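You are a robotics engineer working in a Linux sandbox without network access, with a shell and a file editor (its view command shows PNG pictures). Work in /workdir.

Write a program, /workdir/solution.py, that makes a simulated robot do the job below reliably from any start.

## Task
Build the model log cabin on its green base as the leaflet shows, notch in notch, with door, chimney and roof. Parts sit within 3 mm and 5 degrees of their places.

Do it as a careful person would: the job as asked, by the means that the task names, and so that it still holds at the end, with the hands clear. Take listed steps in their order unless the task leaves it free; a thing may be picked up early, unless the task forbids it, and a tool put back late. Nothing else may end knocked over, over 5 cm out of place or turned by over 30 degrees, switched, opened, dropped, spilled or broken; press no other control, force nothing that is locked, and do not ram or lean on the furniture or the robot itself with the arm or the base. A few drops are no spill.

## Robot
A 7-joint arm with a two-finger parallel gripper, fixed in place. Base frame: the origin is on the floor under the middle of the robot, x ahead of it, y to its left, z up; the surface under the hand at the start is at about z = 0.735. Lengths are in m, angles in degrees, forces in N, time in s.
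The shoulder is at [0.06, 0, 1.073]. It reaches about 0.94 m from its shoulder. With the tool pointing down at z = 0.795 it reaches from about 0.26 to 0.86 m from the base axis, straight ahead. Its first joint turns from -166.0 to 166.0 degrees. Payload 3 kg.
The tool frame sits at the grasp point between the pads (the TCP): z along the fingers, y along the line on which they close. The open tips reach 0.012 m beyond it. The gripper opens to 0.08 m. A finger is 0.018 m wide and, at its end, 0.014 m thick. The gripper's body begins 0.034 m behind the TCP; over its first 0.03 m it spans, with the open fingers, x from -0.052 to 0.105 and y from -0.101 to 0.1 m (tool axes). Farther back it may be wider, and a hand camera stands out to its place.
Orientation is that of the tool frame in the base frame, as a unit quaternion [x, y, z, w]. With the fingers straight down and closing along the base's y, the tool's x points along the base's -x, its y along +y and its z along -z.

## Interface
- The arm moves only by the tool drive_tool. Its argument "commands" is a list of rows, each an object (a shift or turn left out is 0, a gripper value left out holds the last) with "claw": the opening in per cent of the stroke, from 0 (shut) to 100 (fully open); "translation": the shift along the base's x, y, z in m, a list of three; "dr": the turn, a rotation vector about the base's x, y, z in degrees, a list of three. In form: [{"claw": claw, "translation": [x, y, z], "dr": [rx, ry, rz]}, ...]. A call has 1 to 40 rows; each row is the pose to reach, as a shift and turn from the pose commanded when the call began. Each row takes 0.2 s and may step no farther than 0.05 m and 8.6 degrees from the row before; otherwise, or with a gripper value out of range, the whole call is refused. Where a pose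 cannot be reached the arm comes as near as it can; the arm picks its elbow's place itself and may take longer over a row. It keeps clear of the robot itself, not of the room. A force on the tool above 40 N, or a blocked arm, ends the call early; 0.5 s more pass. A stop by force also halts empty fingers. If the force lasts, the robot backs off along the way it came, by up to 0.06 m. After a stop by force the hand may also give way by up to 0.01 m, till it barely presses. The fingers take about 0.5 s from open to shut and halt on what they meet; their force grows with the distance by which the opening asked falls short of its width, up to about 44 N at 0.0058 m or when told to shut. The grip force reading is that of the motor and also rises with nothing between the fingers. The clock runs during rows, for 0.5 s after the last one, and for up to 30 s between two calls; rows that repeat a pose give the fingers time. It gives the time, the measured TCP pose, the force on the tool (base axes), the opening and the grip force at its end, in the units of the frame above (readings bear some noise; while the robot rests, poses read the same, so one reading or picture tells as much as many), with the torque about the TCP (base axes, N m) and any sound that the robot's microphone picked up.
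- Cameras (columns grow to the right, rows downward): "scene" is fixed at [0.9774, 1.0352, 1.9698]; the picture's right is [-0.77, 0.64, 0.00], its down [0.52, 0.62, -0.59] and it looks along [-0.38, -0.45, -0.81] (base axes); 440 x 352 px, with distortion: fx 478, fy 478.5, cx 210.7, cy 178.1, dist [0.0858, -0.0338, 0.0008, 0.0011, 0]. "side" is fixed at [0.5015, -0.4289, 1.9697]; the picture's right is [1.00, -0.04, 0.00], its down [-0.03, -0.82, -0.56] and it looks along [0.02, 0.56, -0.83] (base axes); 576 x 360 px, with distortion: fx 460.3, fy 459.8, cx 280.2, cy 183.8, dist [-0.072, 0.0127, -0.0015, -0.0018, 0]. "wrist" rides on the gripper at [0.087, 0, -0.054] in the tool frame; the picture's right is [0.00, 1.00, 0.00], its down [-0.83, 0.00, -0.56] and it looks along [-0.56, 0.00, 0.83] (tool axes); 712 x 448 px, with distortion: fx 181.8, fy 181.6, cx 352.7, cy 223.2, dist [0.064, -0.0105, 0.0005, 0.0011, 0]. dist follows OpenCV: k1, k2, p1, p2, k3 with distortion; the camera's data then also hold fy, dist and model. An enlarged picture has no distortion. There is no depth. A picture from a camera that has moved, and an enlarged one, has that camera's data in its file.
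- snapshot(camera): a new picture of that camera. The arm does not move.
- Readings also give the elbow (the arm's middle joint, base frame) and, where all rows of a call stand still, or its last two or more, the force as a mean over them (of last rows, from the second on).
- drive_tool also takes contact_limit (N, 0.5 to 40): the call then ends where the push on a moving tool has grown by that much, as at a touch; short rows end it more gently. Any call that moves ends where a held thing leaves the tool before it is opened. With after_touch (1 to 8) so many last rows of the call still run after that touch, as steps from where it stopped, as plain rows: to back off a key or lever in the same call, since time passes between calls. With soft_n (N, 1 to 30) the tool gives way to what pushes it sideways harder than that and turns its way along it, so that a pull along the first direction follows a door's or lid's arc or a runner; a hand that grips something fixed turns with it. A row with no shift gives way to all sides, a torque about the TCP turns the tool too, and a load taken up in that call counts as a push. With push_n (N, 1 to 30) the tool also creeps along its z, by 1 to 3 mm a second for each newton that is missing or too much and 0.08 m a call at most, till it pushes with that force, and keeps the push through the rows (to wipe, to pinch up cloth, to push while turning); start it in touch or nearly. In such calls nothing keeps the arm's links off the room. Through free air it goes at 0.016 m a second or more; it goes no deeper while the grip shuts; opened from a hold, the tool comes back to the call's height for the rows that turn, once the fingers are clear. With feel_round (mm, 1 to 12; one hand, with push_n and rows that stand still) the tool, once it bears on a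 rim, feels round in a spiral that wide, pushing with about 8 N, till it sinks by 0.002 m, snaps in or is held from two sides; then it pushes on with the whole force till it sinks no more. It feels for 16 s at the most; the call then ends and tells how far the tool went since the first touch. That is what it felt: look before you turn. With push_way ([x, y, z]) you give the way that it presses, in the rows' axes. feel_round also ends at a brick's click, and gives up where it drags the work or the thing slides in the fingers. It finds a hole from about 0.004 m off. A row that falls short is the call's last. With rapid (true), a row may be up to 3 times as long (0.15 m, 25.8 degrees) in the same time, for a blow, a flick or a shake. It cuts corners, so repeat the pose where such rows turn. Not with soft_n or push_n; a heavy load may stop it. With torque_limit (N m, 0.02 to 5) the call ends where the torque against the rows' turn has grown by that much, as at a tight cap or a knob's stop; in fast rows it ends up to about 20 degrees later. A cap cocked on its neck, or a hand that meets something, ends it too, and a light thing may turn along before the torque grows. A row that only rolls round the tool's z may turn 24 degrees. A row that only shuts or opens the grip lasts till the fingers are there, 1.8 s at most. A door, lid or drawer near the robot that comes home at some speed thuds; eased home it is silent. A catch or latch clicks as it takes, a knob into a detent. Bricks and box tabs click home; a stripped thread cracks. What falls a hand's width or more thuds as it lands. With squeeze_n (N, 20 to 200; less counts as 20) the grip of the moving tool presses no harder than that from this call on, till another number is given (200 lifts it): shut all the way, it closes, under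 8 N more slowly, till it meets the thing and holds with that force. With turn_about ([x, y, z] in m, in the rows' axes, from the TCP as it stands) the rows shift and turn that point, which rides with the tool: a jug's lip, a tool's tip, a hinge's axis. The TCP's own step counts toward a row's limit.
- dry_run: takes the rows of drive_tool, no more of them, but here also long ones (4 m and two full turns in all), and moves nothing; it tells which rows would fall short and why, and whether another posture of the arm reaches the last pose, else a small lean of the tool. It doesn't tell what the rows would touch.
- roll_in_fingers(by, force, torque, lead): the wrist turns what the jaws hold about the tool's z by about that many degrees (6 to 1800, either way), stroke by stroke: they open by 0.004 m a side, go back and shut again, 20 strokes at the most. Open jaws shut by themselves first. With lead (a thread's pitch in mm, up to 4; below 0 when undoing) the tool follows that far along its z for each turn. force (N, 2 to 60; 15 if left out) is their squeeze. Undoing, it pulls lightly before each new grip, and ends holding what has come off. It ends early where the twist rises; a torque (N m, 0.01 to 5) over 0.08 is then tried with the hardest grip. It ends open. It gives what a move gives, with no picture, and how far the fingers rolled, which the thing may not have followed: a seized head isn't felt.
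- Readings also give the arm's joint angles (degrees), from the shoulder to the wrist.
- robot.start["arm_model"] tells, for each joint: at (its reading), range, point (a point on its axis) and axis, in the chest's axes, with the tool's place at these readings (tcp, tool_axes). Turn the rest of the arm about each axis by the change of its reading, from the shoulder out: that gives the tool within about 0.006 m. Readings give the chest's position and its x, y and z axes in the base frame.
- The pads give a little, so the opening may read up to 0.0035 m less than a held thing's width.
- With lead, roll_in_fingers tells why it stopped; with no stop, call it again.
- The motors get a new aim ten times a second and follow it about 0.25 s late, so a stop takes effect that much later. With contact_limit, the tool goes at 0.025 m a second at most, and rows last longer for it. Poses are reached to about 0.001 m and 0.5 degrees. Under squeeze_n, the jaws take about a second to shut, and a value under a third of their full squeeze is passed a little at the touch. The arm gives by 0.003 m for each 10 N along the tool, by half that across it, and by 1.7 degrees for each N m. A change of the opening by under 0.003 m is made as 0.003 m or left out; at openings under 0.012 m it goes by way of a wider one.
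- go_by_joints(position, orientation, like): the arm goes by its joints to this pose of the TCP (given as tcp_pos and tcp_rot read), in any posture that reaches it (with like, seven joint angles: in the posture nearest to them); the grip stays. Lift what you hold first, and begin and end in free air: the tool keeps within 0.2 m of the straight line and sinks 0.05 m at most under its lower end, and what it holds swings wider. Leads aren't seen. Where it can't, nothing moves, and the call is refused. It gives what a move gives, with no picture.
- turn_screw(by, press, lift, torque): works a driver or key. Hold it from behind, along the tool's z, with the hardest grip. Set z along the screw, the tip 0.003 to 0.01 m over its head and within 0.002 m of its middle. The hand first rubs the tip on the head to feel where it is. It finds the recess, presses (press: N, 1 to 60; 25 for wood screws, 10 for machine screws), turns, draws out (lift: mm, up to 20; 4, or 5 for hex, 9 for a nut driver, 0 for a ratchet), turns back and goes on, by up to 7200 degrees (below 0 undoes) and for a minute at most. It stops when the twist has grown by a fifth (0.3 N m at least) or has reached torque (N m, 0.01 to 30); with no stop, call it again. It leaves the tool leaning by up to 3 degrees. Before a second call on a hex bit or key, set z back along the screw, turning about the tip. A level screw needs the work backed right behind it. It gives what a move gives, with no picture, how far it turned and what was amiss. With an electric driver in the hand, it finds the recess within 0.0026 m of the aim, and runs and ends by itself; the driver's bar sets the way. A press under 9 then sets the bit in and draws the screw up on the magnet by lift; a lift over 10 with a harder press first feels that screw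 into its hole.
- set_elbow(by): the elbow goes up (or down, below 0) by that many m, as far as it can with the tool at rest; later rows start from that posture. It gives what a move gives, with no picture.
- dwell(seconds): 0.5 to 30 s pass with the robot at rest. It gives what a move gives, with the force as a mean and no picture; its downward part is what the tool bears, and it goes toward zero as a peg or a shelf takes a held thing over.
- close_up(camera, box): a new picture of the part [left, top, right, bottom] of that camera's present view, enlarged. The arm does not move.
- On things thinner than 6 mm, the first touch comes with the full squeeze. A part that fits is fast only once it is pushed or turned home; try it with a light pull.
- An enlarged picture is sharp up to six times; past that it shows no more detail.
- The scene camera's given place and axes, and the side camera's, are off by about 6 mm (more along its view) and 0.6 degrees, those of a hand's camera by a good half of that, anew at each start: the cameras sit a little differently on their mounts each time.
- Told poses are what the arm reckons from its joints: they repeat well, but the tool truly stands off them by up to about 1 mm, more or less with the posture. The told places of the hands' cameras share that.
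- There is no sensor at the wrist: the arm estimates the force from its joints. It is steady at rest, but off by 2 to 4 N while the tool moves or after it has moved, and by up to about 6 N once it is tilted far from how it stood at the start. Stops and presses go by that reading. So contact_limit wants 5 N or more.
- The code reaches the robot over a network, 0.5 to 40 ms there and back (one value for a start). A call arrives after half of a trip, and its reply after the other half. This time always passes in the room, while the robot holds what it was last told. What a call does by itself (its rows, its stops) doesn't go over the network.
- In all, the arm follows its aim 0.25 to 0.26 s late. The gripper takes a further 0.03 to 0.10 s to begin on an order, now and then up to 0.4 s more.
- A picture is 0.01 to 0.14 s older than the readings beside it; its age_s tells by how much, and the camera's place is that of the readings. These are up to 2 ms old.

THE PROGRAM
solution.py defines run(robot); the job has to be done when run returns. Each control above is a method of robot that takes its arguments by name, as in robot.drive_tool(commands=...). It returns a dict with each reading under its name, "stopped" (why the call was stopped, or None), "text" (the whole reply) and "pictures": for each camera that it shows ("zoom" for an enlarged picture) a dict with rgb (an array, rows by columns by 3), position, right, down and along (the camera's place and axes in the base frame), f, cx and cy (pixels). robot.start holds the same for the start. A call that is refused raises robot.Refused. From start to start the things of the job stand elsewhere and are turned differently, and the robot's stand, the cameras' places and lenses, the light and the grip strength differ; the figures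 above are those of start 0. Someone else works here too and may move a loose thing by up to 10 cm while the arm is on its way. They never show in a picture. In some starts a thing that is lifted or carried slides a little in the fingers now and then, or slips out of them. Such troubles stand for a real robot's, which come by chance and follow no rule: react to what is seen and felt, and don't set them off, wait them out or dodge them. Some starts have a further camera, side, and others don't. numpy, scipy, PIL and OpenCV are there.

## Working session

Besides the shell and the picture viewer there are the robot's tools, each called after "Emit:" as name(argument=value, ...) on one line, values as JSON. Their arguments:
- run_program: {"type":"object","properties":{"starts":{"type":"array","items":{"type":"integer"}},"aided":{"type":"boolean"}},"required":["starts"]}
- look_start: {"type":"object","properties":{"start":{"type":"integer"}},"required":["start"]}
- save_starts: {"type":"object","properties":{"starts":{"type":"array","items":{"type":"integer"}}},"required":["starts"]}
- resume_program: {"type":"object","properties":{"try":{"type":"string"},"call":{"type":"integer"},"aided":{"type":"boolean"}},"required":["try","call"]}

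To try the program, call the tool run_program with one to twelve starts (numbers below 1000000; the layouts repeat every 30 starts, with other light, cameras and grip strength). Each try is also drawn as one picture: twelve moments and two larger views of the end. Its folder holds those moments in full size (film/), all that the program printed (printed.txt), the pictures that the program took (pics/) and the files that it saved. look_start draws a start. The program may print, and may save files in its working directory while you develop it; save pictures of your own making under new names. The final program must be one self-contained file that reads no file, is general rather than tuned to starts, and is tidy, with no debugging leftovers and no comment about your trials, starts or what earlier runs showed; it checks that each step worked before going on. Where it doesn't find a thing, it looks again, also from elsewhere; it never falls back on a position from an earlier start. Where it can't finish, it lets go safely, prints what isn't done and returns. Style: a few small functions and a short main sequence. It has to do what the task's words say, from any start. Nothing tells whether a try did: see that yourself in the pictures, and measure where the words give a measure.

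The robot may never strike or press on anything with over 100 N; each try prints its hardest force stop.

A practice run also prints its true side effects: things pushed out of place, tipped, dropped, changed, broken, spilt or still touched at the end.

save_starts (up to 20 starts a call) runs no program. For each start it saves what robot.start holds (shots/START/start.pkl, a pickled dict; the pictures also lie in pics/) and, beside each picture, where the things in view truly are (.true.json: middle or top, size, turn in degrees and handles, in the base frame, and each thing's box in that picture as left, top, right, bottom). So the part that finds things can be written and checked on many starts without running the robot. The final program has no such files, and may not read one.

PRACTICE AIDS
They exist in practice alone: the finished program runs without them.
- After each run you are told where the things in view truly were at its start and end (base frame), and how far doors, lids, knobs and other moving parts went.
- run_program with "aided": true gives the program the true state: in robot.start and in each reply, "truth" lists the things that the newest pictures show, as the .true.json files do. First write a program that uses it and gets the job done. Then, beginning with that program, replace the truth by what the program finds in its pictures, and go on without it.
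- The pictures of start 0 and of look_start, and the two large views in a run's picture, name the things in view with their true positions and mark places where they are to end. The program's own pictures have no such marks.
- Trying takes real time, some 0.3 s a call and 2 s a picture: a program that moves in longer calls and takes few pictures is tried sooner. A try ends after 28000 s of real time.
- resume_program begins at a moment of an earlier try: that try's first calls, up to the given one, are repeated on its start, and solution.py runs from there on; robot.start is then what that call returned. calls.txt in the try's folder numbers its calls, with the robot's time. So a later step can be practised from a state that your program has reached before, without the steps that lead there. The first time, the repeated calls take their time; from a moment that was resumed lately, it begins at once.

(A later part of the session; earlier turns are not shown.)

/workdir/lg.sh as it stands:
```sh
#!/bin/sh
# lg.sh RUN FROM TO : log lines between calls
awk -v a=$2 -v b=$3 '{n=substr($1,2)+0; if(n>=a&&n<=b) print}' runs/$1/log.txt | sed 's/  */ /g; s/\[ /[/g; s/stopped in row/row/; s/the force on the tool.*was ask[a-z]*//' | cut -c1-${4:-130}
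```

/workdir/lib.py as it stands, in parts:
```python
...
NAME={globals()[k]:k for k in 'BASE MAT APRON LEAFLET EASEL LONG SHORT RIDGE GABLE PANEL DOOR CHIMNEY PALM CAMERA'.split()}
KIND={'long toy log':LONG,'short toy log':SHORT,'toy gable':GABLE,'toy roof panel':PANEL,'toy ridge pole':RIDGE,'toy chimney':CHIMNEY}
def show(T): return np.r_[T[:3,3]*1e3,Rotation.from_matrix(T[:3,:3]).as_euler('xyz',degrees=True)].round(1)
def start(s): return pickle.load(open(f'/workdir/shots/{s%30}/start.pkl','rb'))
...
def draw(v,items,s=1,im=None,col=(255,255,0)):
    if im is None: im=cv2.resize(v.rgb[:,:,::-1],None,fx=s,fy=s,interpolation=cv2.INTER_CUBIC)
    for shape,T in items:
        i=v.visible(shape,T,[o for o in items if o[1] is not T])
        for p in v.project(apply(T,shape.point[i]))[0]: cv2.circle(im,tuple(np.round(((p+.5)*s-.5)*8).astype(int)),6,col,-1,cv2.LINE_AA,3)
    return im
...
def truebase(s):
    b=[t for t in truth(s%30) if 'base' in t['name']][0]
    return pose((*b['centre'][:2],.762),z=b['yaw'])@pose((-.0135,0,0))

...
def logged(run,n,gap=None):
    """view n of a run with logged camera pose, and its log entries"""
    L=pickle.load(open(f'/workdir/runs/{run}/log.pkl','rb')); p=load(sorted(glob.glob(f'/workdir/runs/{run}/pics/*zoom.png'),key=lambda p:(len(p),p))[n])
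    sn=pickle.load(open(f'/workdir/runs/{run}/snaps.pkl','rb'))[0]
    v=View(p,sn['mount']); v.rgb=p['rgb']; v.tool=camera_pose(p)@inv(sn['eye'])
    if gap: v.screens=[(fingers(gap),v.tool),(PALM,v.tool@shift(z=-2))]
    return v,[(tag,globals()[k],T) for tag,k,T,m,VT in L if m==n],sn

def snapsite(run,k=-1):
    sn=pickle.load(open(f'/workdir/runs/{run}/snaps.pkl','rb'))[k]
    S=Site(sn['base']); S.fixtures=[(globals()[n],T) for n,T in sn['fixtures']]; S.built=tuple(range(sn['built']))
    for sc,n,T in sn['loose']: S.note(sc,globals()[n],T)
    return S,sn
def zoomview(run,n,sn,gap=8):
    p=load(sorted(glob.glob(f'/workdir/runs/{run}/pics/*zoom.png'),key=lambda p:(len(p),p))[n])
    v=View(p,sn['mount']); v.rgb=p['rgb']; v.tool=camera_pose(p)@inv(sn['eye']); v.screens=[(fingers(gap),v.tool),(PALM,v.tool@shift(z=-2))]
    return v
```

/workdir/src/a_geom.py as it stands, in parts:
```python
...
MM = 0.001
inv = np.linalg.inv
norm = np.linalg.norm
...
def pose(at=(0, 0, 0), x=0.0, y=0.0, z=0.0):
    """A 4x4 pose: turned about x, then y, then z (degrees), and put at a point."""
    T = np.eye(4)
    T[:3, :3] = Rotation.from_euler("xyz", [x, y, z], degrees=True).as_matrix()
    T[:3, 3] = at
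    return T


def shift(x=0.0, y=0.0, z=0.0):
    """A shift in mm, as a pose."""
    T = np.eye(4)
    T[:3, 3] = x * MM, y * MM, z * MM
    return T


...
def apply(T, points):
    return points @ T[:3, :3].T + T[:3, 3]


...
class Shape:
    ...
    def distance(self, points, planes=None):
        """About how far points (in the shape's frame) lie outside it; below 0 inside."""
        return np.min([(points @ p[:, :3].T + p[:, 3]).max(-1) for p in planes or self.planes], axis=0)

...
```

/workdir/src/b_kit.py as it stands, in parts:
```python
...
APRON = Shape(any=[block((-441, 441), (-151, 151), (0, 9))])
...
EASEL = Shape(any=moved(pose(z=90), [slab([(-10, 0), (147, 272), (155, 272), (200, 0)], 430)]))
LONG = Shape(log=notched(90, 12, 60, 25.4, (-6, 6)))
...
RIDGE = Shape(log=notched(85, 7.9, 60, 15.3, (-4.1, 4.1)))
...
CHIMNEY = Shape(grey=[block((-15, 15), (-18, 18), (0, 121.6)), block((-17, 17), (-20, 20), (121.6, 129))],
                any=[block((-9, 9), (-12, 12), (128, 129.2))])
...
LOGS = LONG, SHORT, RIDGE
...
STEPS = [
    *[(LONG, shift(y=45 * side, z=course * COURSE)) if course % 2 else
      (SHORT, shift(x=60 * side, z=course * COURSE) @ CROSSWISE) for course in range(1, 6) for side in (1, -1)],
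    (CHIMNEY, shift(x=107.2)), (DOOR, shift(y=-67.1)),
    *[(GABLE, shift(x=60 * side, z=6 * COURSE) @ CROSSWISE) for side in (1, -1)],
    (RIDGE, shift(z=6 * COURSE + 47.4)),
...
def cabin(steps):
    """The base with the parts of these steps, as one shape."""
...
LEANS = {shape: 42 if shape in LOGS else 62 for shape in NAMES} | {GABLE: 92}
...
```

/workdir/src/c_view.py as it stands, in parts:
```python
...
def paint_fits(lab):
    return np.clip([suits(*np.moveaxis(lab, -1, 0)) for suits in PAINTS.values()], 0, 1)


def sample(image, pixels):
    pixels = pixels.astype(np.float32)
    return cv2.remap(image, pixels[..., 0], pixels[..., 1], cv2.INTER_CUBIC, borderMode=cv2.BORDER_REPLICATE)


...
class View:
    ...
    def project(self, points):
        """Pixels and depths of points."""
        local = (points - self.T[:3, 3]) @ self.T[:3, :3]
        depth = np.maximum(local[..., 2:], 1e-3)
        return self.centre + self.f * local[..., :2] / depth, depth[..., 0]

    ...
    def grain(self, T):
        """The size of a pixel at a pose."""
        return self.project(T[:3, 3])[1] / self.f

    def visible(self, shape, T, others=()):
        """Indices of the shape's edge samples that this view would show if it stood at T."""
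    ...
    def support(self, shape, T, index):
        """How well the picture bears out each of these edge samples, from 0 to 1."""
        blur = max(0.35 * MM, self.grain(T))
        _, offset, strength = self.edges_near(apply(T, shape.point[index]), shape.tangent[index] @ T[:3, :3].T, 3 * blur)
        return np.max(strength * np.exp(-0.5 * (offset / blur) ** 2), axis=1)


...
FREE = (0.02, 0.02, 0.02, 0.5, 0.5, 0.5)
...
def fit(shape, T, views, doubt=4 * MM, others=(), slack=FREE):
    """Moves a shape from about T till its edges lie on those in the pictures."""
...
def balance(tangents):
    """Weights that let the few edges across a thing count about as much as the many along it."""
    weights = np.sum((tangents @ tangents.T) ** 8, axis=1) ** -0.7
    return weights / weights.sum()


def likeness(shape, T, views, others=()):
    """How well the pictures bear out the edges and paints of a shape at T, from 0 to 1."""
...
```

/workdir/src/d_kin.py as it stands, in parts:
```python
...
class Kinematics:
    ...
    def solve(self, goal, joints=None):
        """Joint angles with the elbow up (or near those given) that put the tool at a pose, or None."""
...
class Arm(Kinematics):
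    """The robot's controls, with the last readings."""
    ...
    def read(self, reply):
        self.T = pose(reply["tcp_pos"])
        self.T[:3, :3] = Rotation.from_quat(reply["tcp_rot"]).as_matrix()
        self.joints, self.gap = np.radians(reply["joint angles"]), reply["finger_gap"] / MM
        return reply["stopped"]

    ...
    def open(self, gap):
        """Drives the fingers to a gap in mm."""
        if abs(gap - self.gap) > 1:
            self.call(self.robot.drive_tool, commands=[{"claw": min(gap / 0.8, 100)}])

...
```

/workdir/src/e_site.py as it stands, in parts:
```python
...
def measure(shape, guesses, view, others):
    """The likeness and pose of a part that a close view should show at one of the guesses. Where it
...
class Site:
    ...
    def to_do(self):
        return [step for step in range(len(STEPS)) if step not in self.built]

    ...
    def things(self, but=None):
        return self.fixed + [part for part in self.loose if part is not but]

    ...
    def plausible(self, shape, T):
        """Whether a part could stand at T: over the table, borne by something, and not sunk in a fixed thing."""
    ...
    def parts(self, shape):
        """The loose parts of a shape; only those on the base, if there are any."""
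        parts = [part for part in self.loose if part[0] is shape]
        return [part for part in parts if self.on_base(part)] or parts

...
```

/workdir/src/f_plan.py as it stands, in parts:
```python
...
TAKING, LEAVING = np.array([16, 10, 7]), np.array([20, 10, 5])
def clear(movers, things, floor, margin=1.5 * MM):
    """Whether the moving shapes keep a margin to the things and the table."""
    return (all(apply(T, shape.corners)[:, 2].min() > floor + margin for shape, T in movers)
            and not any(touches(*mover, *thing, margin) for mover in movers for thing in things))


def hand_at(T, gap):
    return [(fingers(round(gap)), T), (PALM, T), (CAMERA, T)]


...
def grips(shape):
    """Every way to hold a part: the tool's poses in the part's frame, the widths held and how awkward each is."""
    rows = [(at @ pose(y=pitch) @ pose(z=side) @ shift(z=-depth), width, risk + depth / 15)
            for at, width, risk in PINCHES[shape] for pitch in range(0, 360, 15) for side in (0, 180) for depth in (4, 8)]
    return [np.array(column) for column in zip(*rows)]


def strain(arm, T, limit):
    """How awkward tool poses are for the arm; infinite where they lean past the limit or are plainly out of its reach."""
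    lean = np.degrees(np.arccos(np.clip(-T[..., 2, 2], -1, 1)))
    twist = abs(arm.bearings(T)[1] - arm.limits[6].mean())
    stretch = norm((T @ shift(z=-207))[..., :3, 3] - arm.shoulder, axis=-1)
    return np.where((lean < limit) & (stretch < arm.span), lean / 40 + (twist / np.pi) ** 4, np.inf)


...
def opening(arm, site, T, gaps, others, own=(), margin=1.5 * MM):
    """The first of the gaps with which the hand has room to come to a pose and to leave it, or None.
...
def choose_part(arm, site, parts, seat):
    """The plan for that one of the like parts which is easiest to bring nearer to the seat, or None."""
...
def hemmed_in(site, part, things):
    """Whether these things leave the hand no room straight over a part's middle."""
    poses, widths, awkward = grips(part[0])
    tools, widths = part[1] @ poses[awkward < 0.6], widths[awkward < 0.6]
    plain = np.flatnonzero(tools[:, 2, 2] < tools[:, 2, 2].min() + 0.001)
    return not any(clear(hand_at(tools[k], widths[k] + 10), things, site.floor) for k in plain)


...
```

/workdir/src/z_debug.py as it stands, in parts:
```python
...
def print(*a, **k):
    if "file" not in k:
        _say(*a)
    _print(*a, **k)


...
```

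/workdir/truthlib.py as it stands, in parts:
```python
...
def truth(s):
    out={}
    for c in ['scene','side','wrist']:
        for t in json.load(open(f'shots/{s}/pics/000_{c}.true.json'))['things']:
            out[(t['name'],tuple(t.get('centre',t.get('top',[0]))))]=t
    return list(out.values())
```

```bash
cd /workdir && grep -n "Trying again\|Not done" runs/040_start46/log.txt | head -8; grep -n "Trying again" runs/040_start46/log.txt | head -1; ./lg.sh 040_start46 0 140 150 | head -90
```

```text
81:c140 Trying again: the long log is not where it was
121:c221 Trying again: the long log is not where it was
134:c310 Trying again: no long log can be gripped
135:c392 Trying again: no long log is in sight
136:c466 Trying again: no long log is in sight
138:c504 Trying again: the long log is not where it was
139:c578 Trying again: no long log is in sight
140:c654 Trying again: no long log is in sight
81:c140 Trying again: the long log is not where it was
c17 fixture 0.29 [625.8 -87.5 731.6 -0. -0. -89.9] 
c17 fixture 0.63 [827.2 16.3 731.6 -0. -0. -84.6] 
c28 ! drive_tool row 16:  [-0.6, -0.4, 0.5] 0.0 []
c32 fixture 0.28 [628.8 -85.1 735. -0. -0. -90.1] 
c32 fixture 0.74 [830.5 17.5 735. -0. -0. -85. ] 
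c35 long log 0.62 [-286.8 -225.8 -12.5 5.4 -2.2 171.7]
c35 long log 0.54 [-228.5 -119.8 -6. 2.4 -0.1 -0.1]
c35 long log 0.53 [-228.2 -69.5 -5.8 6.9 -0.1 -0.1]
c35 roof panel 0.65 [-432.2 -104.8 -13.3 -22.4 -0.6 89.3]
c35 long log 0.62 [-228. -20. -5.8 2.7 0.3 0.1]
c35 door 0.7 [-379.3 49.6 -17.8 -2.4 -0.4 0.9]
c35 short log 0.63 [294.3 -172.9 -5.8 1.3 -0.2 176.5]
c35 short log 0.6 [252.8 -119.9 -5.2 1.9 0.8 0.1]
c35 short log 0.57 [252.8 -69.6 -5.7 6.9 0.6 0.3]
c35 roof panel 0.63 [444.6 -72.3 -11.5 -0.2 -0.7 106.5]
c35 short log 0.65 [252.2 -19.9 -5.8 3.4 0.4 0.3]
c35 gable 0.69 [252.1 30.3 -6. 1.1 0.1 0.3]
c35 gable 0.7 [251.9 80. -6.2 0.6 -0.1 -0. ]
c35 chimney 0.7 [431.9 80.3 -17.9 0.2 0.1 147.7]
c35 ridge pole 0.66 [-34.9 -220.5 -19.1 3.7 -0.3 172.6]
c35 long log 0.75 [-227.8 30. -6.2 0.6 -0.1 -0. ]
c35 long log 0.71 [-227.9 79.8 -5.7 1.7 -0.9 -0.3]
c35 setup 0 [677.9 -72.6 762. 0. -0. -90. ] [2.1 2.1 -1.7 -0.2 -0.1 0.2] 
c39 sight long log 0.75 [-227.9 30.1 -6.1 0.6 0. -0. ] pic13
c40 take long log 0.29 [-227.9 30.1 -2.1 -179.4 0. -0. ] [-0. 0. 4. 180. 0. 0.] 
c45 load long log 0.65 [-227.2 29.8 33.3 0.5 0.1 0. ] [0.8 0.5 -0.3 -0.1 0. 0. ] pic15
c48 load long log 0.64 [-0.3 45.6 37.2 -0.5 -0.3 -0.4] [-0.2 -0.4 0.2 -0.7 -0.1 -0.1] pic16
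c48 base 0.75 [0.3 -0. -0. 0. -0. -0. ] [0.3 -0. -0. 0. -0. -0. ] pic16
c51 down long log 0 [0.3 44.7 12.9 0.1 0.1 0.2] [0. 0.2 -0.6 0.1 -0.1 -0.2] 
c51 down long log 0 [0.3 44.7 12.9 0.1 0.1 0.2] [0. 0.2 -0.6 0.1 -0.1 -0.2] 
c54 base 0.75 [0.4 0.2 0.3 0. -0. -0. ] [0.1 0.3 0.3 0. -0. -0. ] pic17
c54 seated long log 0.74 [0.8 44.8 12.5 2.5 -0. 0. ] [0.4 -0.4 -0.1 2.5 -0. 0. ] pic17
c59 sight long log 0.76 [-228.1 -119.7 -6.4 -0.3 0.1 -0.1] pic18
c60 shows long log 0.73 [-228.2 -69.5 -5.8 6.9 -0.1 -0.1] pic19
c60 take long log 0.9 [-264.7 -119.7 -2.4 179.7 0.1 -0.1] [-36.6 0. 4. 180. 0. 0. ] 
c65 load long log 0.59 [-227.5 -119.9 33. 1.7 0.2 -0.1] [0.8 0.4 0.4 2.2 -0. 0.5] pic20
c68 load long log 0.6 [1. -44.5 37.2 -0.4 -0.3 -0.3] [0.2 -0.3 -0.1 -0.4 0. -0.1] pic21
c68 base 0.77 [0.4 -0.1 -0.4 0. -0. -0.1] [0. -0.3 -0.6 -0. 0. -0.1] pic21
c68 shows long log 0.66 [0.5 44.9 11.9 0. -0. -0.1] pic21
c71 down long log 0 [-0.1 -44.8 12.6 0.2 0. -0.3] [-0.4 -0.4 -0.7 0.2 -0. 0.2] 
c71 down long log 0 [-0.1 -44.8 12.6 0.2 0. -0.3] [-0.4 -0.4 -0.7 0.2 -0. 0.2] 
c74 base 0.74 [0.1 -0.3 -0.1 0. -0. -0.1] [-0.3 -0.3 0.2 -0. -0. -0. ] pic22
c74 shows long log 0.7 [0.2 44.7 12.2 0. -0. -0.1] pic22
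c74 seated long log 0.74 [-0.1 -45.1 12.4 0.1 0. -0.3] [-0.2 0.2 0.2 0.1 0. -0.2] pic22
c79 sight short log 0.74 [294.2 -173.3 -6.2 -2. -0. 176.5] pic23
c80 shows short log 0.64 [252.8 -119.9 -5.2 1.9 0.8 0.1] pic24
c80 take short log 0.34 [294.2 -173.4 -2.2 -178. 0. -3.5] [-0. 0. 4. 180. 0. 180.] 
c85 load short log 0.61 [293.9 -173.7 34.6 -0.3 -0. 176.4] [0.4 0.3 -0.1 -1.6 -0. -0.2] pic25
c89 load short log 0.7 [60. -0.8 49.3 -0.7 0.1 90. ] [0.5 -0. 0.4 0.7 0. 0.1] pic26
c89 base 0.71 [-0.2 -0.3 -0.4 0. -0. 0. ] [-0.4 0.1 -0.3 0. -0. 0.1] pic26
c92 down short log 0 [60.2 -1.1 24.8 0.2 -0.3 90. ] [0.8 -0.4 -0.7 -0.2 -0.3 0.1] 
c92 down short log 0 [60.2 -1.1 24.8 0.2 -0.3 90. ] [0.8 -0.4 -0.7 -0.2 -0.3 0.1] 
c95 base 0.74 [0. -0.2 -0.4 0. -0. -0. ] [0.3 0.1 0.1 -0. -0. -0. ] pic27
c95 shows long log 0.69 [0. 44.8 11.9 0. -0. -0. ] pic27
c95 shows long log 0.77 [0. -45.2 11.9 0. -0. -0. ] pic27
c95 seated short log 0.7 [60.4 -1.2 24.8 -1. 0.2 90. ] [-1. -0.3 0.6 -1. 0.2 -0. ] pic27
c99 sight short log 0.75 [252. -120.1 -6.2 0.6 0. -0. ] pic28
c100 shows short log 0.75 [252.8 -69.6 -5.7 6.9 0.6 0.3] pic29
c100 take short log 0.36 [252. -120.2 -2.2 -179.4 0. -0. ] [-0. 0. 4. 180. 0. 0.] 
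c105 load short log 0.61 [252.1 -121. 34.3 1. 0.1 0. ] [-0.1 0.7 -0.1 0.4 -0.1 0.3] pic30
c110 load short log 0.72 [-58.8 -0.5 49.1 -0.5 -0.2 -90. ] [0.4 -0.7 0.3 -0.7 0.1 -0.1] pic31
c110 base 0.65 [0.2 -0.3 -0.2 0. 0. -0.1] [0.2 -0.1 0.2 0. 0. -0.1] pic31
c110 shows short log 0.76 [60.2 -0.3 24.4 0. -0. 89.9] pic31
c113 down short log 0 [-59.8 -0.4 25. -0.7 -0.2 -90. ] [0.1 -0.1 -0.6 -0.7 0.2 -0.1] 
c113 down short log 0 [-59.8 -0.4 25. -0.7 -0.2 -90. ] [0.1 -0.1 -0.6 -0.7 0.2 -0.1] 
c116 base 0.66 [0.2 -0.3 -0.2 0. 0. -0. ] [0. 0. 0. -0. 0. 0.] pic32
c116 shows short log 0.75 [60.2 -0.3 24.4 0. -0. 90. ] pic32
c116 seated short log 0.66 [-59.6 -0.6 24.9 -0.6 -0.3 -90. ] [0.4 0.2 0.5 -0.6 -0.3 0.1] pic32
c120 sight long log 0.78 [-227.6 -20. -6.3 -2. 0. -0. ] pic33
c121 take long log 0.34 [-227.6 -19.8 -2.3 178. 0. -0. ] [-0. 0. 4. 180. 0. 0.] 
c126 load long log 0.65 [-227.2 -20.3 33.9 -0.8 0. -0.1] [0.3 0.6 0.2 1.2 -0.1 -0.4] pic35
c129 load long log 0.67 [0.5 44.6 61. 1.8 0.1 -0. ] [0. -0.2 0.2 1.7 -0. 0. ] pic36
c129 base 0.68 [0.4 0.2 0.2 0. 0. 0. ] [0.2 0.5 0.4 0. -0. 0.1] pic36
c132 down long log 0 [0.2 44.9 37.3 0. -0. -0. ] [-0.2 0.3 -0.2 0. 0. 0. ] 
c132 down long log 0 [0.2 44.9 37.3 0. -0. -0. ] [-0.2 0.3 -0.2 0. 0. 0. ] 
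c135 base 0.68 [0.4 0.3 0.4 0. 0. -0. ] [-0. 0.1 0.2 0. 0. -0. ] pic37
c135 shows short log 0.69 [60.4 0.3 25. 0. -0. 90. ] pic37
c135 shows short log 0.62 [-59.6 0.3 25. 0. -0. 90. ] pic37
c135 seated long log 0.77 [0.3 45.1 37.1 -0.2 0. -0.1] [-0.1 -0.2 -0.2 -0.2 0. -0.1] pic37
c140 sight long log 0.03 [-226.7 -71.8 -24.2 -8.7 10.4 0.7] pic38
c140 Trying again: the long log is not where it was
```

```bash
cd /workdir && ./lg.sh 040_start46 140 700 130 | grep -v " down \| shows " | head -40; ls runs/040_start46; cat ov.py; cat zs.py
```

```text
c140 sight long log 0.03 [-226.7 -71.8 -24.2 -8.7 10.4 0.7] pic38
c140 Trying again: the long log is not where it was
c150 sight long log 0.74 [-271.7 5.2 -5.9 34.3 -0. 102.3] pic40
c153 sight long log 0.76 [-271.6 5.2 -5.9 35.8 -0.1 102.3] pic41
c153 take long log 1.44 [-271.5 5.2 2.1 179.2 0.1 -77.7] [0. 4.6 6.6 -145. 0. -180. ] 
c158 load long log 0.65 [-272.1 4.8 33.9 34.7 0. 102.2] [0.2 0.5 -0. 1. 0.2 0.2] pic42
c163 load long log 0.64 [1.3 -45.7 62.5 -0.6 0.2 -180. ] [0. 0.4 -0.1 0.3 -0.1 -0.1] pic43
c163 base 0.59 [0.3 -0.7 -0.4 0. 0. -0.1] [-0.1 -1. -0.8 -0. 0. -0. ] pic43
c169 base 0.63 [-0.1 -0.3 -0. 0. 0. -0. ] [-0.4 0.4 0.4 0. 0. 0. ] pic44
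c169 seated long log 0.67 [-0.3 -45.7 37.1 1.5 -0.1 -179.9] [0.2 0.4 0.2 1.5 -0.1 0.1] pic44
c174 sight short log 0.78 [252.3 -70.3 -6.2 1. 0.1 0. ] pic45
c177 sight short log 0.8 [252. -70.3 -6.2 -0.6 0.1 -0. ] pic46
c178 take short log 1.09 [252.1 -71.6 1.7 -170.6 0.1 -0. ] [-0. -1.4 7.9 -170. -0. 0. ] 
c183 load short log 0.68 [252.3 -70.9 33.6 -0.6 0.1 -0. ] [-0.1 0.5 -0.5 0.1 -0. -0.1] pic48
c186 load short log 0.72 [60.6 -0.4 74.3 -0.2 -0.1 -89.8] [0.2 -0.3 0.3 -0.5 0.1 0.1] pic49
c186 base 0.58 [-0.1 -0.4 -0.1 0. 0. -0. ] [-0. -0.1 -0.1 0. -0. 0. ] pic49
c192 base 0.64 [-0.2 -0.3 -0.2 0. 0. 0.1] [-0.1 0.1 -0. 0. 0. 0.1] pic50
c192 seated short log 0.73 [60.4 -0. 49.2 -0.2 0. -89.6] [-0.2 0.6 0.1 -0.2 0. 0.3] pic50
c196 sight short log 0.78 [252.1 -20. -6.7 0.4 0.2 0. ] pic51
c201 sight short log 0.74 [252.2 -20.1 -6.2 -0. 0.1 -0. ] pic52
c202 take short log 1.36 [320.2 -20.1 -2.3 180. 0.1 -0. ] [68. 0. 4. 180. 0. 0.] 
c207 load short log 0.45 [252.3 -20.1 34.7 -1.4 0. -0. ] [-0.1 -0.1 -0.4 -1.5 0.2 -0.2] pic54
c212 load short log 0.72 [-60.4 -0.6 74. 0.8 -0.3 -89.9] [0.5 0.5 0.1 0.9 0.2 0. ] pic55
c212 base 0.51 [0. -0.1 0.2 0. 0. 0. ] [0.2 0.2 0.3 0. 0. -0. ] pic55
c218 base 0.52 [0.2 0. 0.2 0. 0. -0. ] [0.2 0.1 0.1 0. 0. -0.1] pic56
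c218 seated short log 0.65 [-59.2 0.4 49.9 -0.7 -0.2 -90.1] [-0.4 0.6 0.5 -0.7 -0.2 -0.1] pic56
c221 sight long log 0.02 [-219.3 86.5 5.2 -69.1 -2.9 -1.1] pic57
c221 Trying again: the long log is not where it was
c265 sight long log 0.77 [-286.8 -226.3 -15.3 -2.7 0.1 171.8] pic72
c265 take long log 0.8 [-287. -227.3 -7.3 -172.3 -0.1 -8.2] [0. 0.7 8. -175. 0. -180. ] 
c270 load long log 0.67 [-287. -226.8 24.2 0.3 -0.1 171.8] [0.2 -0.1 0.1 -3.1 -0.3 -0. ] pic73
c274 load long log 0.63 [-0.4 44.9 87.6 -0.6 0.2 179.6] [-0.2 0.2 -0.2 0.9 0. 0. ] pic74
c274 base 0.54 [0.3 -0.4 -0.2 0. 0. -0.1] [0.2 -0.4 -0.4 0. 0. -0.1] pic74
c280 base 0.65 [0.6 0.1 -0.2 0. 0. -0.1] [0.2 0.5 0. 0. 0. -0. ] pic75
c280 seated long log 0.75 [0.6 44.7 61.4 0.4 -0.1 -179.9] [0.1 0.4 0.1 0.4 -0.1 0.2] pic75
c310 Trying again: no long log can be gripped
c392 Trying again: no long log is in sight
c466 Trying again: no long log is in sight
c504 sight long log 0.32 [-12.9 45. 62.2 -93.9 1.8 0.1] pic155
c504 Trying again: the long log is not where it was
calls.txt
film
film.png
log.pkl
log.txt
moves.txt
pics
printed.txt
snaps.pkl
solution.py
# ov.py RUN picN... : overlay logged fits
exec(open('lib.py').read())
run=sys.argv[1]; s=int(run.split('start')[1]); L=pickle.load(open(f'runs/{run}/log.pkl','rb')); files=sorted(glob.glob(f'runs/{run}/pics/*zoom.png'),key=lambda p:(len(p),p))
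if not glob.glob(f'runs/{run}/pics/000*') or len(files)>0 and int(os.path.basename(files[0])[:3])>20: files=files[int(os.environ.get('OFF',0)):]
ims=[]
for n in map(int,[a for a in sys.argv[2:] if a.isdigit()]):
    p=load(files[n]); v=View(p); v.rgb=p['rgb']; items=[]
    for tag,k,T,m,VT in L:
        if m==n: v.T=VT; items.append((globals()[k],T))
    im=draw(v,items if 'raw' not in sys.argv else [],1); cv2.putText(im,str(n),(5,20),0,.7,(255,255,255),2); ims.append(im)
W=1500; k=1 if len(ims)==1 else 2 if len(ims)<5 else 3; w=W//k
ims=[cv2.resize(i,None,fx=min(w/i.shape[1],w*.8/i.shape[0]),fy=min(w/i.shape[1],w*.8/i.shape[0]),interpolation=cv2.INTER_AREA) for i in ims]
h=max(i.shape[0] for i in ims); out=np.zeros((h*-(-len(ims)//k),W,3),np.uint8)
for n,i in enumerate(ims): out[n//k*h:n//k*h+i.shape[0],n%k*w:n%k*w+i.shape[1]]=i
cv2.imwrite('tmp/ov.png',out)
# zs.py RUN n... : raw zoom pictures (n), or film frames (fN) -> tmp/f.png
import cv2,numpy as np,glob,sys
run=sys.argv[1]; f=sorted(glob.glob(f'runs/{run}/pics/*zoom.png'),key=lambda p:(len(p),p)); film=sorted(glob.glob(f'runs/{run}/film/*.png'))
ims=[]
for a in sys.argv[2:]:
    x=cv2.imread(film[int(a[1:])])[:,70:570] if a[0]=='f' else cv2.imread(f[int(a)])
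    s=min(500/x.shape[1],340/x.shape[0]); x=cv2.resize(x,None,fx=s,fy=s,interpolation=cv2.INTER_AREA)
    x=np.pad(x,((0,340-x.shape[0]),(0,500-x.shape[1]),(0,0))); cv2.putText(x,a,(5,20),0,.7,(255,255,255),2); ims.append(x)
k=3 if len(ims)!=4 else 2
while len(ims)%k and len(ims)>k: ims.append(ims[0]*0)
cv2.imwrite('tmp/f.png',np.vstack([np.hstack(ims[i:i+k]) for i in range(0,len(ims),k)]))
```

```bash
cd /workdir && python zs.py 040_start46 38 39 57 58 59 60
```

```text
(no output)
```

View /workdir/tmp/f.png

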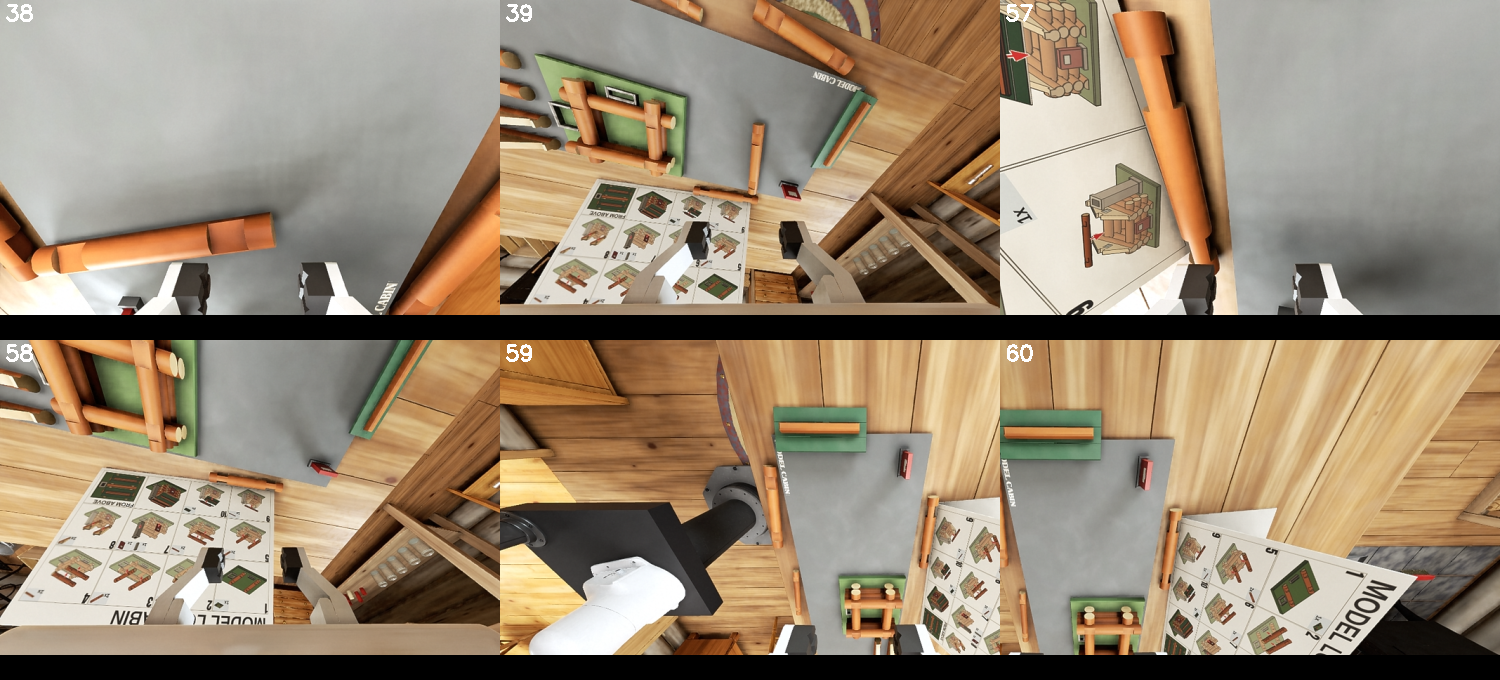

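```bash
cd /workdir && cat t28.py; cat > t50.py <<'E'
exec(open('lib.py').read())
run='040_start46'
S,sn=snapsite(run,-1); B=S.base
print(len(S.built),[(NAME[a],show(inv(B)@b)[[0,1,2,5]].tolist()) for a,b in S.fixtures+S.loose])
for n in (57,58,60):
    v=zoomview(run,n,sn,39)
    best=[]
    for y in (120,126,132,138):
        T=B@shift(-225,y,-15)
        best.append(measure(LONG,[T],v,S.fixtures[:1]))
    sc,T=max(best,key=lambda b:b[0]); print(n,round(sc,2),show(inv(B)@T),S.plausible(LONG,T),round(likeness(LONG,T,[v],S.fixtures),2), EASEL.distance(apply(inv(S.fixtures[1][1])@T,LONG.point)).min().round(4))
    if n==57: pickle.dump(T,open('tmp/T46.pkl','wb'))
E
python t50.py
```

```text
exec(open('lib.py').read())
class R: pass
s=int(sys.argv[1]); sh=globals()[sys.argv[2]]; S=truesite(s); B=S.base; nb=int(sys.argv[3])
S.built=tuple(range(nb)); S.choose()
r=R(); r.start=start(s); arm=Arm(r); print(show(B),np.degrees(arm.limits).round().tolist())
for part in S.parts(sh):
    p=show(inv(B)@part[1])
    poses,widths,awk=grips(sh); c=awk+strain(arm,sh,part[1]@poses); print(p,norm(part[1][:2,3]),np.isfinite(c).sum())
    cnt=collections.Counter(); ok=[]
    for k in np.flatnonzero(np.isfinite(c)):
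        T=part[1]@poses[k]; g=widths[k]+7
        if not clear(hand_at(T,g),[],S.floor): continue
        why=[NAME[o[0]] for o in S.things() if not clear(hand_at(T,g),[o],-9)]
        if not why:
            why=['ok'] if opening(arm,S,T,widths[k]+TAKING,S.things(part),[part]) else ['ik' if arm.solve(T) is None else 'other']
            ok.append((why,show(poses[k]),None if arm.solve(T) is None else np.degrees(arm.solve(T)).round()))
        cnt[tuple(why)]+=1
    print(cnt); print(*ok[:10],sep='\n')
9 [('MAT', [12.0, -49.1, -26.8, -0.0]), ('EASEL', [-90.7, 152.6, -26.9, 5.1]), ('CHIMNEY', [432.8, 81.2, -17.7, 146.8]), ('DOOR', [-379.2, 54.2, -17.4, -2.6]), ('GABLE', [252.5, 80.1, -6.0, 0.0]), ('GABLE', [252.5, 30.2, -5.8, 0.1]), ('PANEL', [443.2, -71.7, -10.9, 106.1]), ('RIDGE', [-35.3, -220.8, -18.7, 172.6]), ('PANEL', [-434.3, -103.7, -13.0, 90.0])]
57 0.61 [-226.3  130.8  -14.8  -64.2    0.1    3.3] False 0.62 -0.0072
58 0.5 [-225.5  130.6  -14.   -67.7    0.2    3.6] True 0.5 -0.0065
60 0.61 [-224.8  131.8  -18.6  -70.    -0.9    3.1] False 0.58 -0.0085
```

```bash
cd /workdir && cat > t51.py <<'E'
exec(open('lib.py').read())
for s in range(30):
    B=truebase(s); out=[]
    for t in truth(s):
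        sh=KIND.get(t['name'])
        if sh in LOGS:
            p=show(inv(B)@pose(t['centre'],z=t['yaw']))
            if p[1]<-174 or p[1]>85: out.append(f"{NAME[sh][0]}({p[0]:.0f},{p[1]:.0f},z{p[2]+27:.0f},{(p[5]+90)%180-90:.0f})")
    print(s,*out)
E
python t51.py | paste -sd' ' | fold -w 200; cat t45.py; cat ed.py
```

```text
0 L(-394,135,z17,-35) 1 L(-68,-226,z12,3) 2 L(-360,97,z21,4) 3 R(-20,-183,z17,-49) 4 L(-313,141,z16,30) R(2,-236,z8,5) 5 L(-300,166,z16,52) R(-31,-221,z8,8) 6 L(-187,-226,z12,-1) L(-281,144,z17,-52) 7
 L(-291,155,z17,48) 8 L(-339,178,z12,-16) R(-34,-193,z17,-24) 9 L(-282,171,z16,65) 10 L(-237,-214,z12,3) L(-396,151,z12,14) R(-37,-185,z17,23) 11 L(-261,177,z16,-83) R(-124,-221,z8,-6) 12 L(-205,-218,
z12,-3) R(23,-236,z8,-14) 13 14 S(262,-197,z21,-2) L(-425,171,z12,0) R(10,-183,z17,-13) 15 L(-237,119,z19,88) L(-395,141,z17,-36) R(-17,-190,z17,7) 16 L(-288,-226,z12,-8) R(-36,-221,z8,-7) 17 18 L(-29
9,157,z17,62) 19 L(-359,-221,z12,-3) L(-250,176,z16,-80) R(-52,-194,z17,30) 20 L(-278,-224,z12,-8) 21 L(-127,-236,z12,-1) L(-322,125,z12,1) 22 L(-241,-190,z21,-9) L(-330,205,z12,19) 23 L(-247,121,z12,
-2) R(-25,-221,z8,8) 24 L(-392,133,z17,-33) R(-18,-186,z17,-6) 25 L(-34,-226,z12,9) S(328,-180,z21,10) L(-273,162,z17,84) 26 L(-196,-185,z21,18) L(-390,192,z12,7) 27 L(-243,117,z12,0) 28 R(30,-241,z8,
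-1) 29 L(-138,-234,z12,-6) L(-326,135,z12,1)
exec(open('lib.py').read())
import re
for run in sys.argv[1:]:
    L=open(f'runs/{run}/log.txt').read().splitlines(); SN=pickle.load(open(f'runs/{run}/snaps.pkl','rb')); B=SN[0]['base']
    M={int(l.split()[0][1:]):l for l in open(f'runs/{run}/moves.txt')}
    nums=lambda l:np.array(re.search(r'\[([^\]]*)\]',l)[1].split(),float)
    for i,l in enumerate(L):
        if 'log slipped' in l or 'pole slipped' in l:
            c=int(l.split()[0][1:]); kind='long' if 'long' in l else 'short' if 'short' in l else 'ridge'
            tcp=np.array(eval(re.findall(r'\[[^\]]*\]',M[c])[2])); at=apply(inv(B),tcp)*1e3
            took=[nums(x) for x in L[:i] if f'sight {kind}' in x][-1]
            before=[show(inv(B)@T) for sc,k,T in [s for s in SN if s['calls']<=c][-1]['loose'] if k==kind.upper()]
            later=[nums(x) for x in L[i:] if f'sight {kind}' in x]
            new=[p for p in later if all(norm((p-q)[:2])>3 for q in before)]
            print(run,c,kind,'took',took[:2],'hand',at.round(0),'then',[p[[0,1,3,5]].round(0).tolist() for p in new[:3]])
def sub(p,*pairs):
    p='/workdir/src/'+p+'.py'; s=open(p).read()
    for a,b in pairs:
        assert a in s,(p,a)
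        s=s.replace(a,b)
    open(p,'w').write(s)
def between(p,a,b,new):
    p='/workdir/src/'+p+'.py'; s=open(p).read(); i=s.index(a); j=s.index(b,i) if b else len(s); open(p,'w').write(s[:i]+new+s[j:])
```

```bash
cd /workdir && ./lg.sh 040_start48 0 9000 150 | grep -n "Trying\|refused\|Not done\| base \|chimney" | tail -42 | cut -c1-170
```

```text
176:c342 Trying again: the cabin does not show where it stood
177:c381 sight chimney 0.72 [254.6 -51.9 -3.2 -5.7 88.9 -96.5] pic94
178:c381 take chimney 0.57 [253.1 -156.8 2.8 179.9 -1.1 -90.8] [-4. 0. 105. 180. -90. 0.] 
179:c386 load chimney 0.74 [254.5 -51.9 37.9 0.6 89.2 -90.4] [-0.2 -0.1 -0.4 -0.1 -0.2 0.2] pic95
180:c389 load chimney 0.72 [233.2 -52.4 22.9 15.9 89.9 -73.9] [-0.1 0. 0. 0. -0.1 0. ] pic96
181:c392 down chimney 0 [233.4 -51.6 0.3 -114. 89.7 156.1] [-0.6 0.1 -1.1 -0.2 -0.1 -0.2] 
182:c392 down chimney 0 [233.4 -51.6 0.3 -114. 89.7 156.1] [-0.6 0.1 -1.1 -0.2 -0.1 -0.2] 
183:c395 seated chimney 0.7 [233.5 -52.2 -2.8 -11. 88.7 -100.7] [1.8 -0.3 -0. -0.3 -1.3 -0.2] pic97
184:c400 sight chimney 0.81 [233.6 -52.7 -2.9 -4.5 89. -94.2] pic98
185:c400 take chimney 2.81 [234.2 -159.6 2.4 179.9 29.1 -89.7] [-3.5 0. 107. 180. -60. 0. ] 
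186:c405 load chimney 0.76 [233.8 -52.2 38.2 19.5 89.8 -70.2] [-0.6 -0.2 0.1 0.1 -0.7 0. ] pic99
187:c417 load chimney 0.77 [106.7 0.7 23.8 0.6 -0.4 -0.2] [-1.6 0. 0.1 0.1 0.4 0.4] pic100
188:c417 base 0.19 [-1. -0.3 -0.1 -0. 0. 0.1] [-0.9 -0.6 -0.2 0. 0. 0.1] pic100
189:c417 Trying again: the cabin does not show where it stood
190:c425 load chimney 0.77 [106.2 -0.6 25.5 -0.3 0.3 0.3] [0.4 0.1 -0.1 0. 0. -0.1] pic101
191:c425 base 0.2 [-1. -0.4 0. -0. 0. 0.1] [-0.9 -0.7 -0.1 0. 0. 0.2] pic101
192:c425 Trying again: the cabin does not show where it stood
193:c449 sight chimney 0.8 [233.5 -52.1 -2.9 -3.2 89. -92.9] pic103
194:c449 take chimney 2.77 [234.1 -159.1 2.3 179.9 29. -89.7] [-3.5 0. 107. 180. -60. 0. ] 
195:c454 load chimney 0.76 [234.6 -51.1 37.7 4.7 89.5 -85.1] [-1.2 -0.3 -0. 0.2 -0.5 0.3] pic104
196:c462 ! refused drive_tool row 1 steps farther than a row can; nothing moved [] []
197:c462 Trying again: the robot refused a move: row 1 steps farther than a row can; nothing moved
198:c479 Trying again: the arm does not keep to its way
199:c513 sight chimney 0.8 [233.3 -51.6 -2.8 4.8 89.1 -84.7] pic112
200:c513 take chimney 3.2 [234.1 -158.5 2.4 -179.9 29.1 -89.5] [-3.5 0. 107. 180. -60. 0. ] 
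201:c518 load chimney 0.76 [233.1 -51. 37.5 0. 89.6 -89.3] [-0.2 0.1 0.4 -0.2 -0.6 -0. ] pic113
202:c521 ! refused drive_tool row 1 steps farther than a row can; nothing moved [] []
203:c521 Trying again: the robot refused a move: row 1 steps farther than a row can; nothing moved
204:c527 load chimney 0.77 [107.1 1.9 23.5 0.9 -0.1 -0.2] [-1.4 -0.3 0.1 0.4 0.3 0.7] pic114
205:c527 base 0.18 [-1.2 -0. 0.2 -0. 0. 0. ] [-1.1 -0.3 0.1 0. 0. 0.1] pic114
206:c527 Trying again: the cabin does not show where it stood
207:c557 sight chimney 0.8 [232.8 -51.3 -2.9 2.2 89. -87.2] pic116
208:c557 take chimney 2.7 [233.8 -158.2 2.4 -180. 29. -89.4] [-3.5 0. 107. 180. -60. 0. ] 
209:c562 load chimney 0.75 [233. -50.9 37.8 3.6 89.4 -85.5] [-0.7 -0.1 -0.2 -0.1 -0.4 -0.2] pic117
210:c570 ! refused drive_tool row 1 steps farther than a row can; nothing moved [] []
211:c570 Trying again: the robot refused a move: row 1 steps farther than a row can; nothing moved
212:c593 load chimney 0.76 [108.5 1.5 24.3 0.6 -0.4 0.1] [-1.1 -0. 0.3 0.5 0.5 0.7] pic118
213:c593 base 0.17 [-1. -0.2 -0. -0. 0. 0. ] [-0.9 -0.6 -0.2 0. 0. 0.1] pic118
214:c593 Trying again: the cabin does not show where it stood
215:c617 sight chimney 0.18 [237.5 -41. -9.8 39. 74.1 -60.6] pic120
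216:c617 Trying again: the chimney is not where it was
217:c628 Not done: the chimney could not be seated, so the steps from there on are left
```

```bash
cd /workdir && cat > t52.py <<'E'
exec(open('lib.py').read())
run='040_start48'
S,sn=snapsite(run,-1)
v,items,_=logged(run,100,36)
B=[T for tag,sh,T in items if tag=='base'][0]; C=[T for tag,sh,T in items if tag=='load'][0]
sh=cabin(S.built)
im=draw(v,[(sh,B),(CHIMNEY,C)]); cv2.imwrite('tmp/ov.png',im); print(im.shape)
idx=v.visible(sh,B,[(CHIMNEY,C)]); print(len(idx), (balance(sh.tangent[idx])@v.support(sh,B,idx)), likeness(sh,B,[v],[(CHIMNEY,C)]), v.grain(B))
col=paint_fits(sample(v.lab,v.project(apply(B,sh.inner[idx]))[0][None])[0]); print(col[sh.paint[idx],np.arange(len(idx))].mean())
B2=fit(sh,B,[v],2*MM,[(CHIMNEY,C)],FREE); print(show(inv(B)@B2),likeness(sh,B2,[v],[(CHIMNEY,C)]))
E
python t52.py; awk '$1=="c460"||$1=="c461"||$1=="c459"||$1=="c458"||$1=="c457"||$1=="c456"||$1=="c455"' runs/040_start48/moves.txt
```

```text
(449, 712, 3)
293 0.3513729376873596 0.19080493091562764 0.0004427850649538758
0.5800935
[ 0.3  1.2  5.1  1.6  0.4 -0.2] 0.19697492161928754
c455 drive 721.0 [-90.0, 33.7, 95.0, 151.5, -56.6, 16.1, 7.1] [] [0.5145, 0.1467, 0.9658] [1.3, -0.7, -2.8] 0.036
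c456 drive 724.7 [-64.2, 34.5, 69.4, 151.5, -54.9, 27.8, 4.2] [] [0.4376, 0.1439, 0.8262] [0.0, 0.4, -1.5] 0.036
c457 drive 726.7 [-94.1, 42.3, 108.9, 151.3, -40.0, 51.0, -1.9] [] [0.4377, 0.1436, 0.9653] [-0.9, -0.3, 0.6] 0.036
c458 drive 728.9 [-98.0, 50.4, 125.4, 141.1, -32.0, 71.7, -1.2] [] [0.4373, 0.1441, 1.095] [-0.1, 1.7, -2.4] 0.036
c459 drive 734.2 [-47.7, 27.6, 78.2, 143.7, -24.8, 76.7, -8.0] [] [0.319, 0.1615, 0.8754] [1.0, -0.8, -0.2] 0.036
c460 drive 736.5 [-72.4, 14.3, 94.8, 145.9, -22.5, 77.9, -7.9] [] [0.3499, 0.0873, 0.9083] [-0.5, 1.4, -2.2] 0.036
c461 drive 740.9 [-104.9, 60.9, 131.9, 149.3, -33.2, 76.9, 1.8] [] [0.3816, 0.1212, 1.0955] [0.8, -0.4, -2.6] 0.036
```

View /workdir/tmp/ov.png

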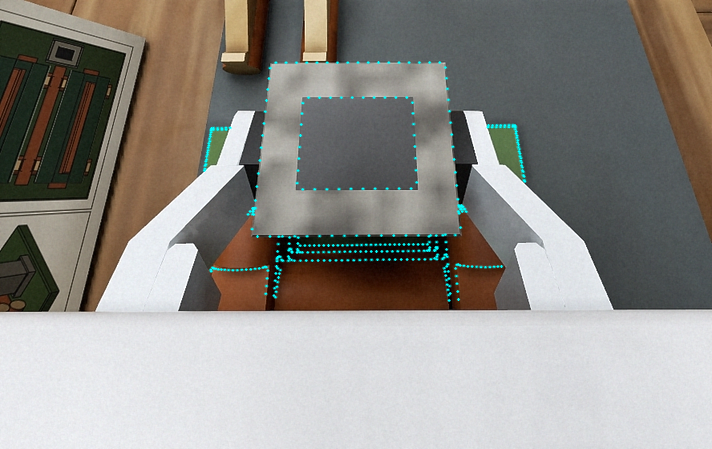

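```bash
cd /workdir && cat > t53.py <<'E'
exec(open('lib.py').read())
class R: pass
run='040_start50'
r=R(); r.start=start(50); arm=Arm(r)
for k in range(9,15):
    try: S,sn=snapsite(run,k)
    except IndexError: break
    B=S.base; part=S.parts(RIDGE)[0]; shape,seat=STEPS[S.to_do[0]]
    print(len(S.built),show(inv(B)@part[1]),hemmed_in(S,part,S.fixed),hemmed_in(S,part,[*S.fixed,(shape,B@seat)]),bool(choose_part(arm,S,[part],None)), norm(part[1][:2,3]).round(3))
sh=RIDGE
poses,widths,awk=grips(sh); c=awk+strain(arm,part[1]@poses,LEANS[sh]); cnt=collections.Counter(); ok=[]
for k in np.flatnonzero(np.isfinite(c)):
    T=part[1]@poses[k]; g=widths[k]+7
    if not clear(hand_at(T,g),[],S.floor): continue
    why=[NAME[o[0]] for o in [*S.things(),(APRON,S.mat)] if not clear(hand_at(T,g),[o],-9)]
    if not why:
        why=['ok'] if opening(arm,S,T,widths[k]+TAKING,S.things(part),[part]) else ['ik' if arm.solve(T) is None else 'other']
        ok.append((why,show(inv(B)@T),None if arm.solve(T) is None else np.degrees(arm.solve(T)).round()))
    cnt[tuple(why)]+=1
print(cnt.most_common(8),len(ok)); print(*ok[:6],sep='\n')
E
python t53.py; grep -n "Trying" runs/040_start50/log.txt | head -4
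```

```text
9 [ -31.9 -167.2  -10.4    1.7   -0.1  175.6] True True True 0.512
10 [ -31.7 -167.1   -9.6    1.7   -0.1  175.6] True True True 0.512
11 [ -31.9 -166.9  -10.7    1.7   -0.1  175.6] True True True 0.512
12 [ -31.6 -166.7   -9.4    1.7   -0.1  175.6] True True True 0.512
13 [ -31.8 -165.9   -9.8    1.7   -0.1  175.5] True True False 0.512
14 [ -31.3 -166.8   -9.     1.7   -0.1  175.7] True True False 0.512
[(('MAT', 'APRON'), 174), (('BASE', 'MAT', 'LONG', 'SHORT', 'LONG', 'SHORT', 'LONG', 'DOOR', 'GABLE', 'APRON'), 144), (('MAT', 'SHORT', 'GABLE', 'APRON'), 110), (('MAT', 'GABLE', 'APRON'), 93), (('BASE', 'MAT', 'LONG', 'SHORT', 'LONG', 'SHORT', 'LONG', 'GABLE', 'APRON'), 79), (('MAT', 'SHORT', 'DOOR', 'GABLE', 'APRON'), 73), (('MAT', 'SHORT', 'SHORT', 'GABLE', 'APRON'), 57), (('MAT', 'SHORT', 'LONG', 'SHORT', 'LONG', 'DOOR', 'GABLE', 'APRON'), 47)] 0

201:c344 Trying again: no ridge pole can be gripped
202:c351 Trying again: no ridge pole can be gripped
203:c356 Trying again: no ridge pole can be gripped
204:c361 Trying again: no ridge pole can be gripped
```

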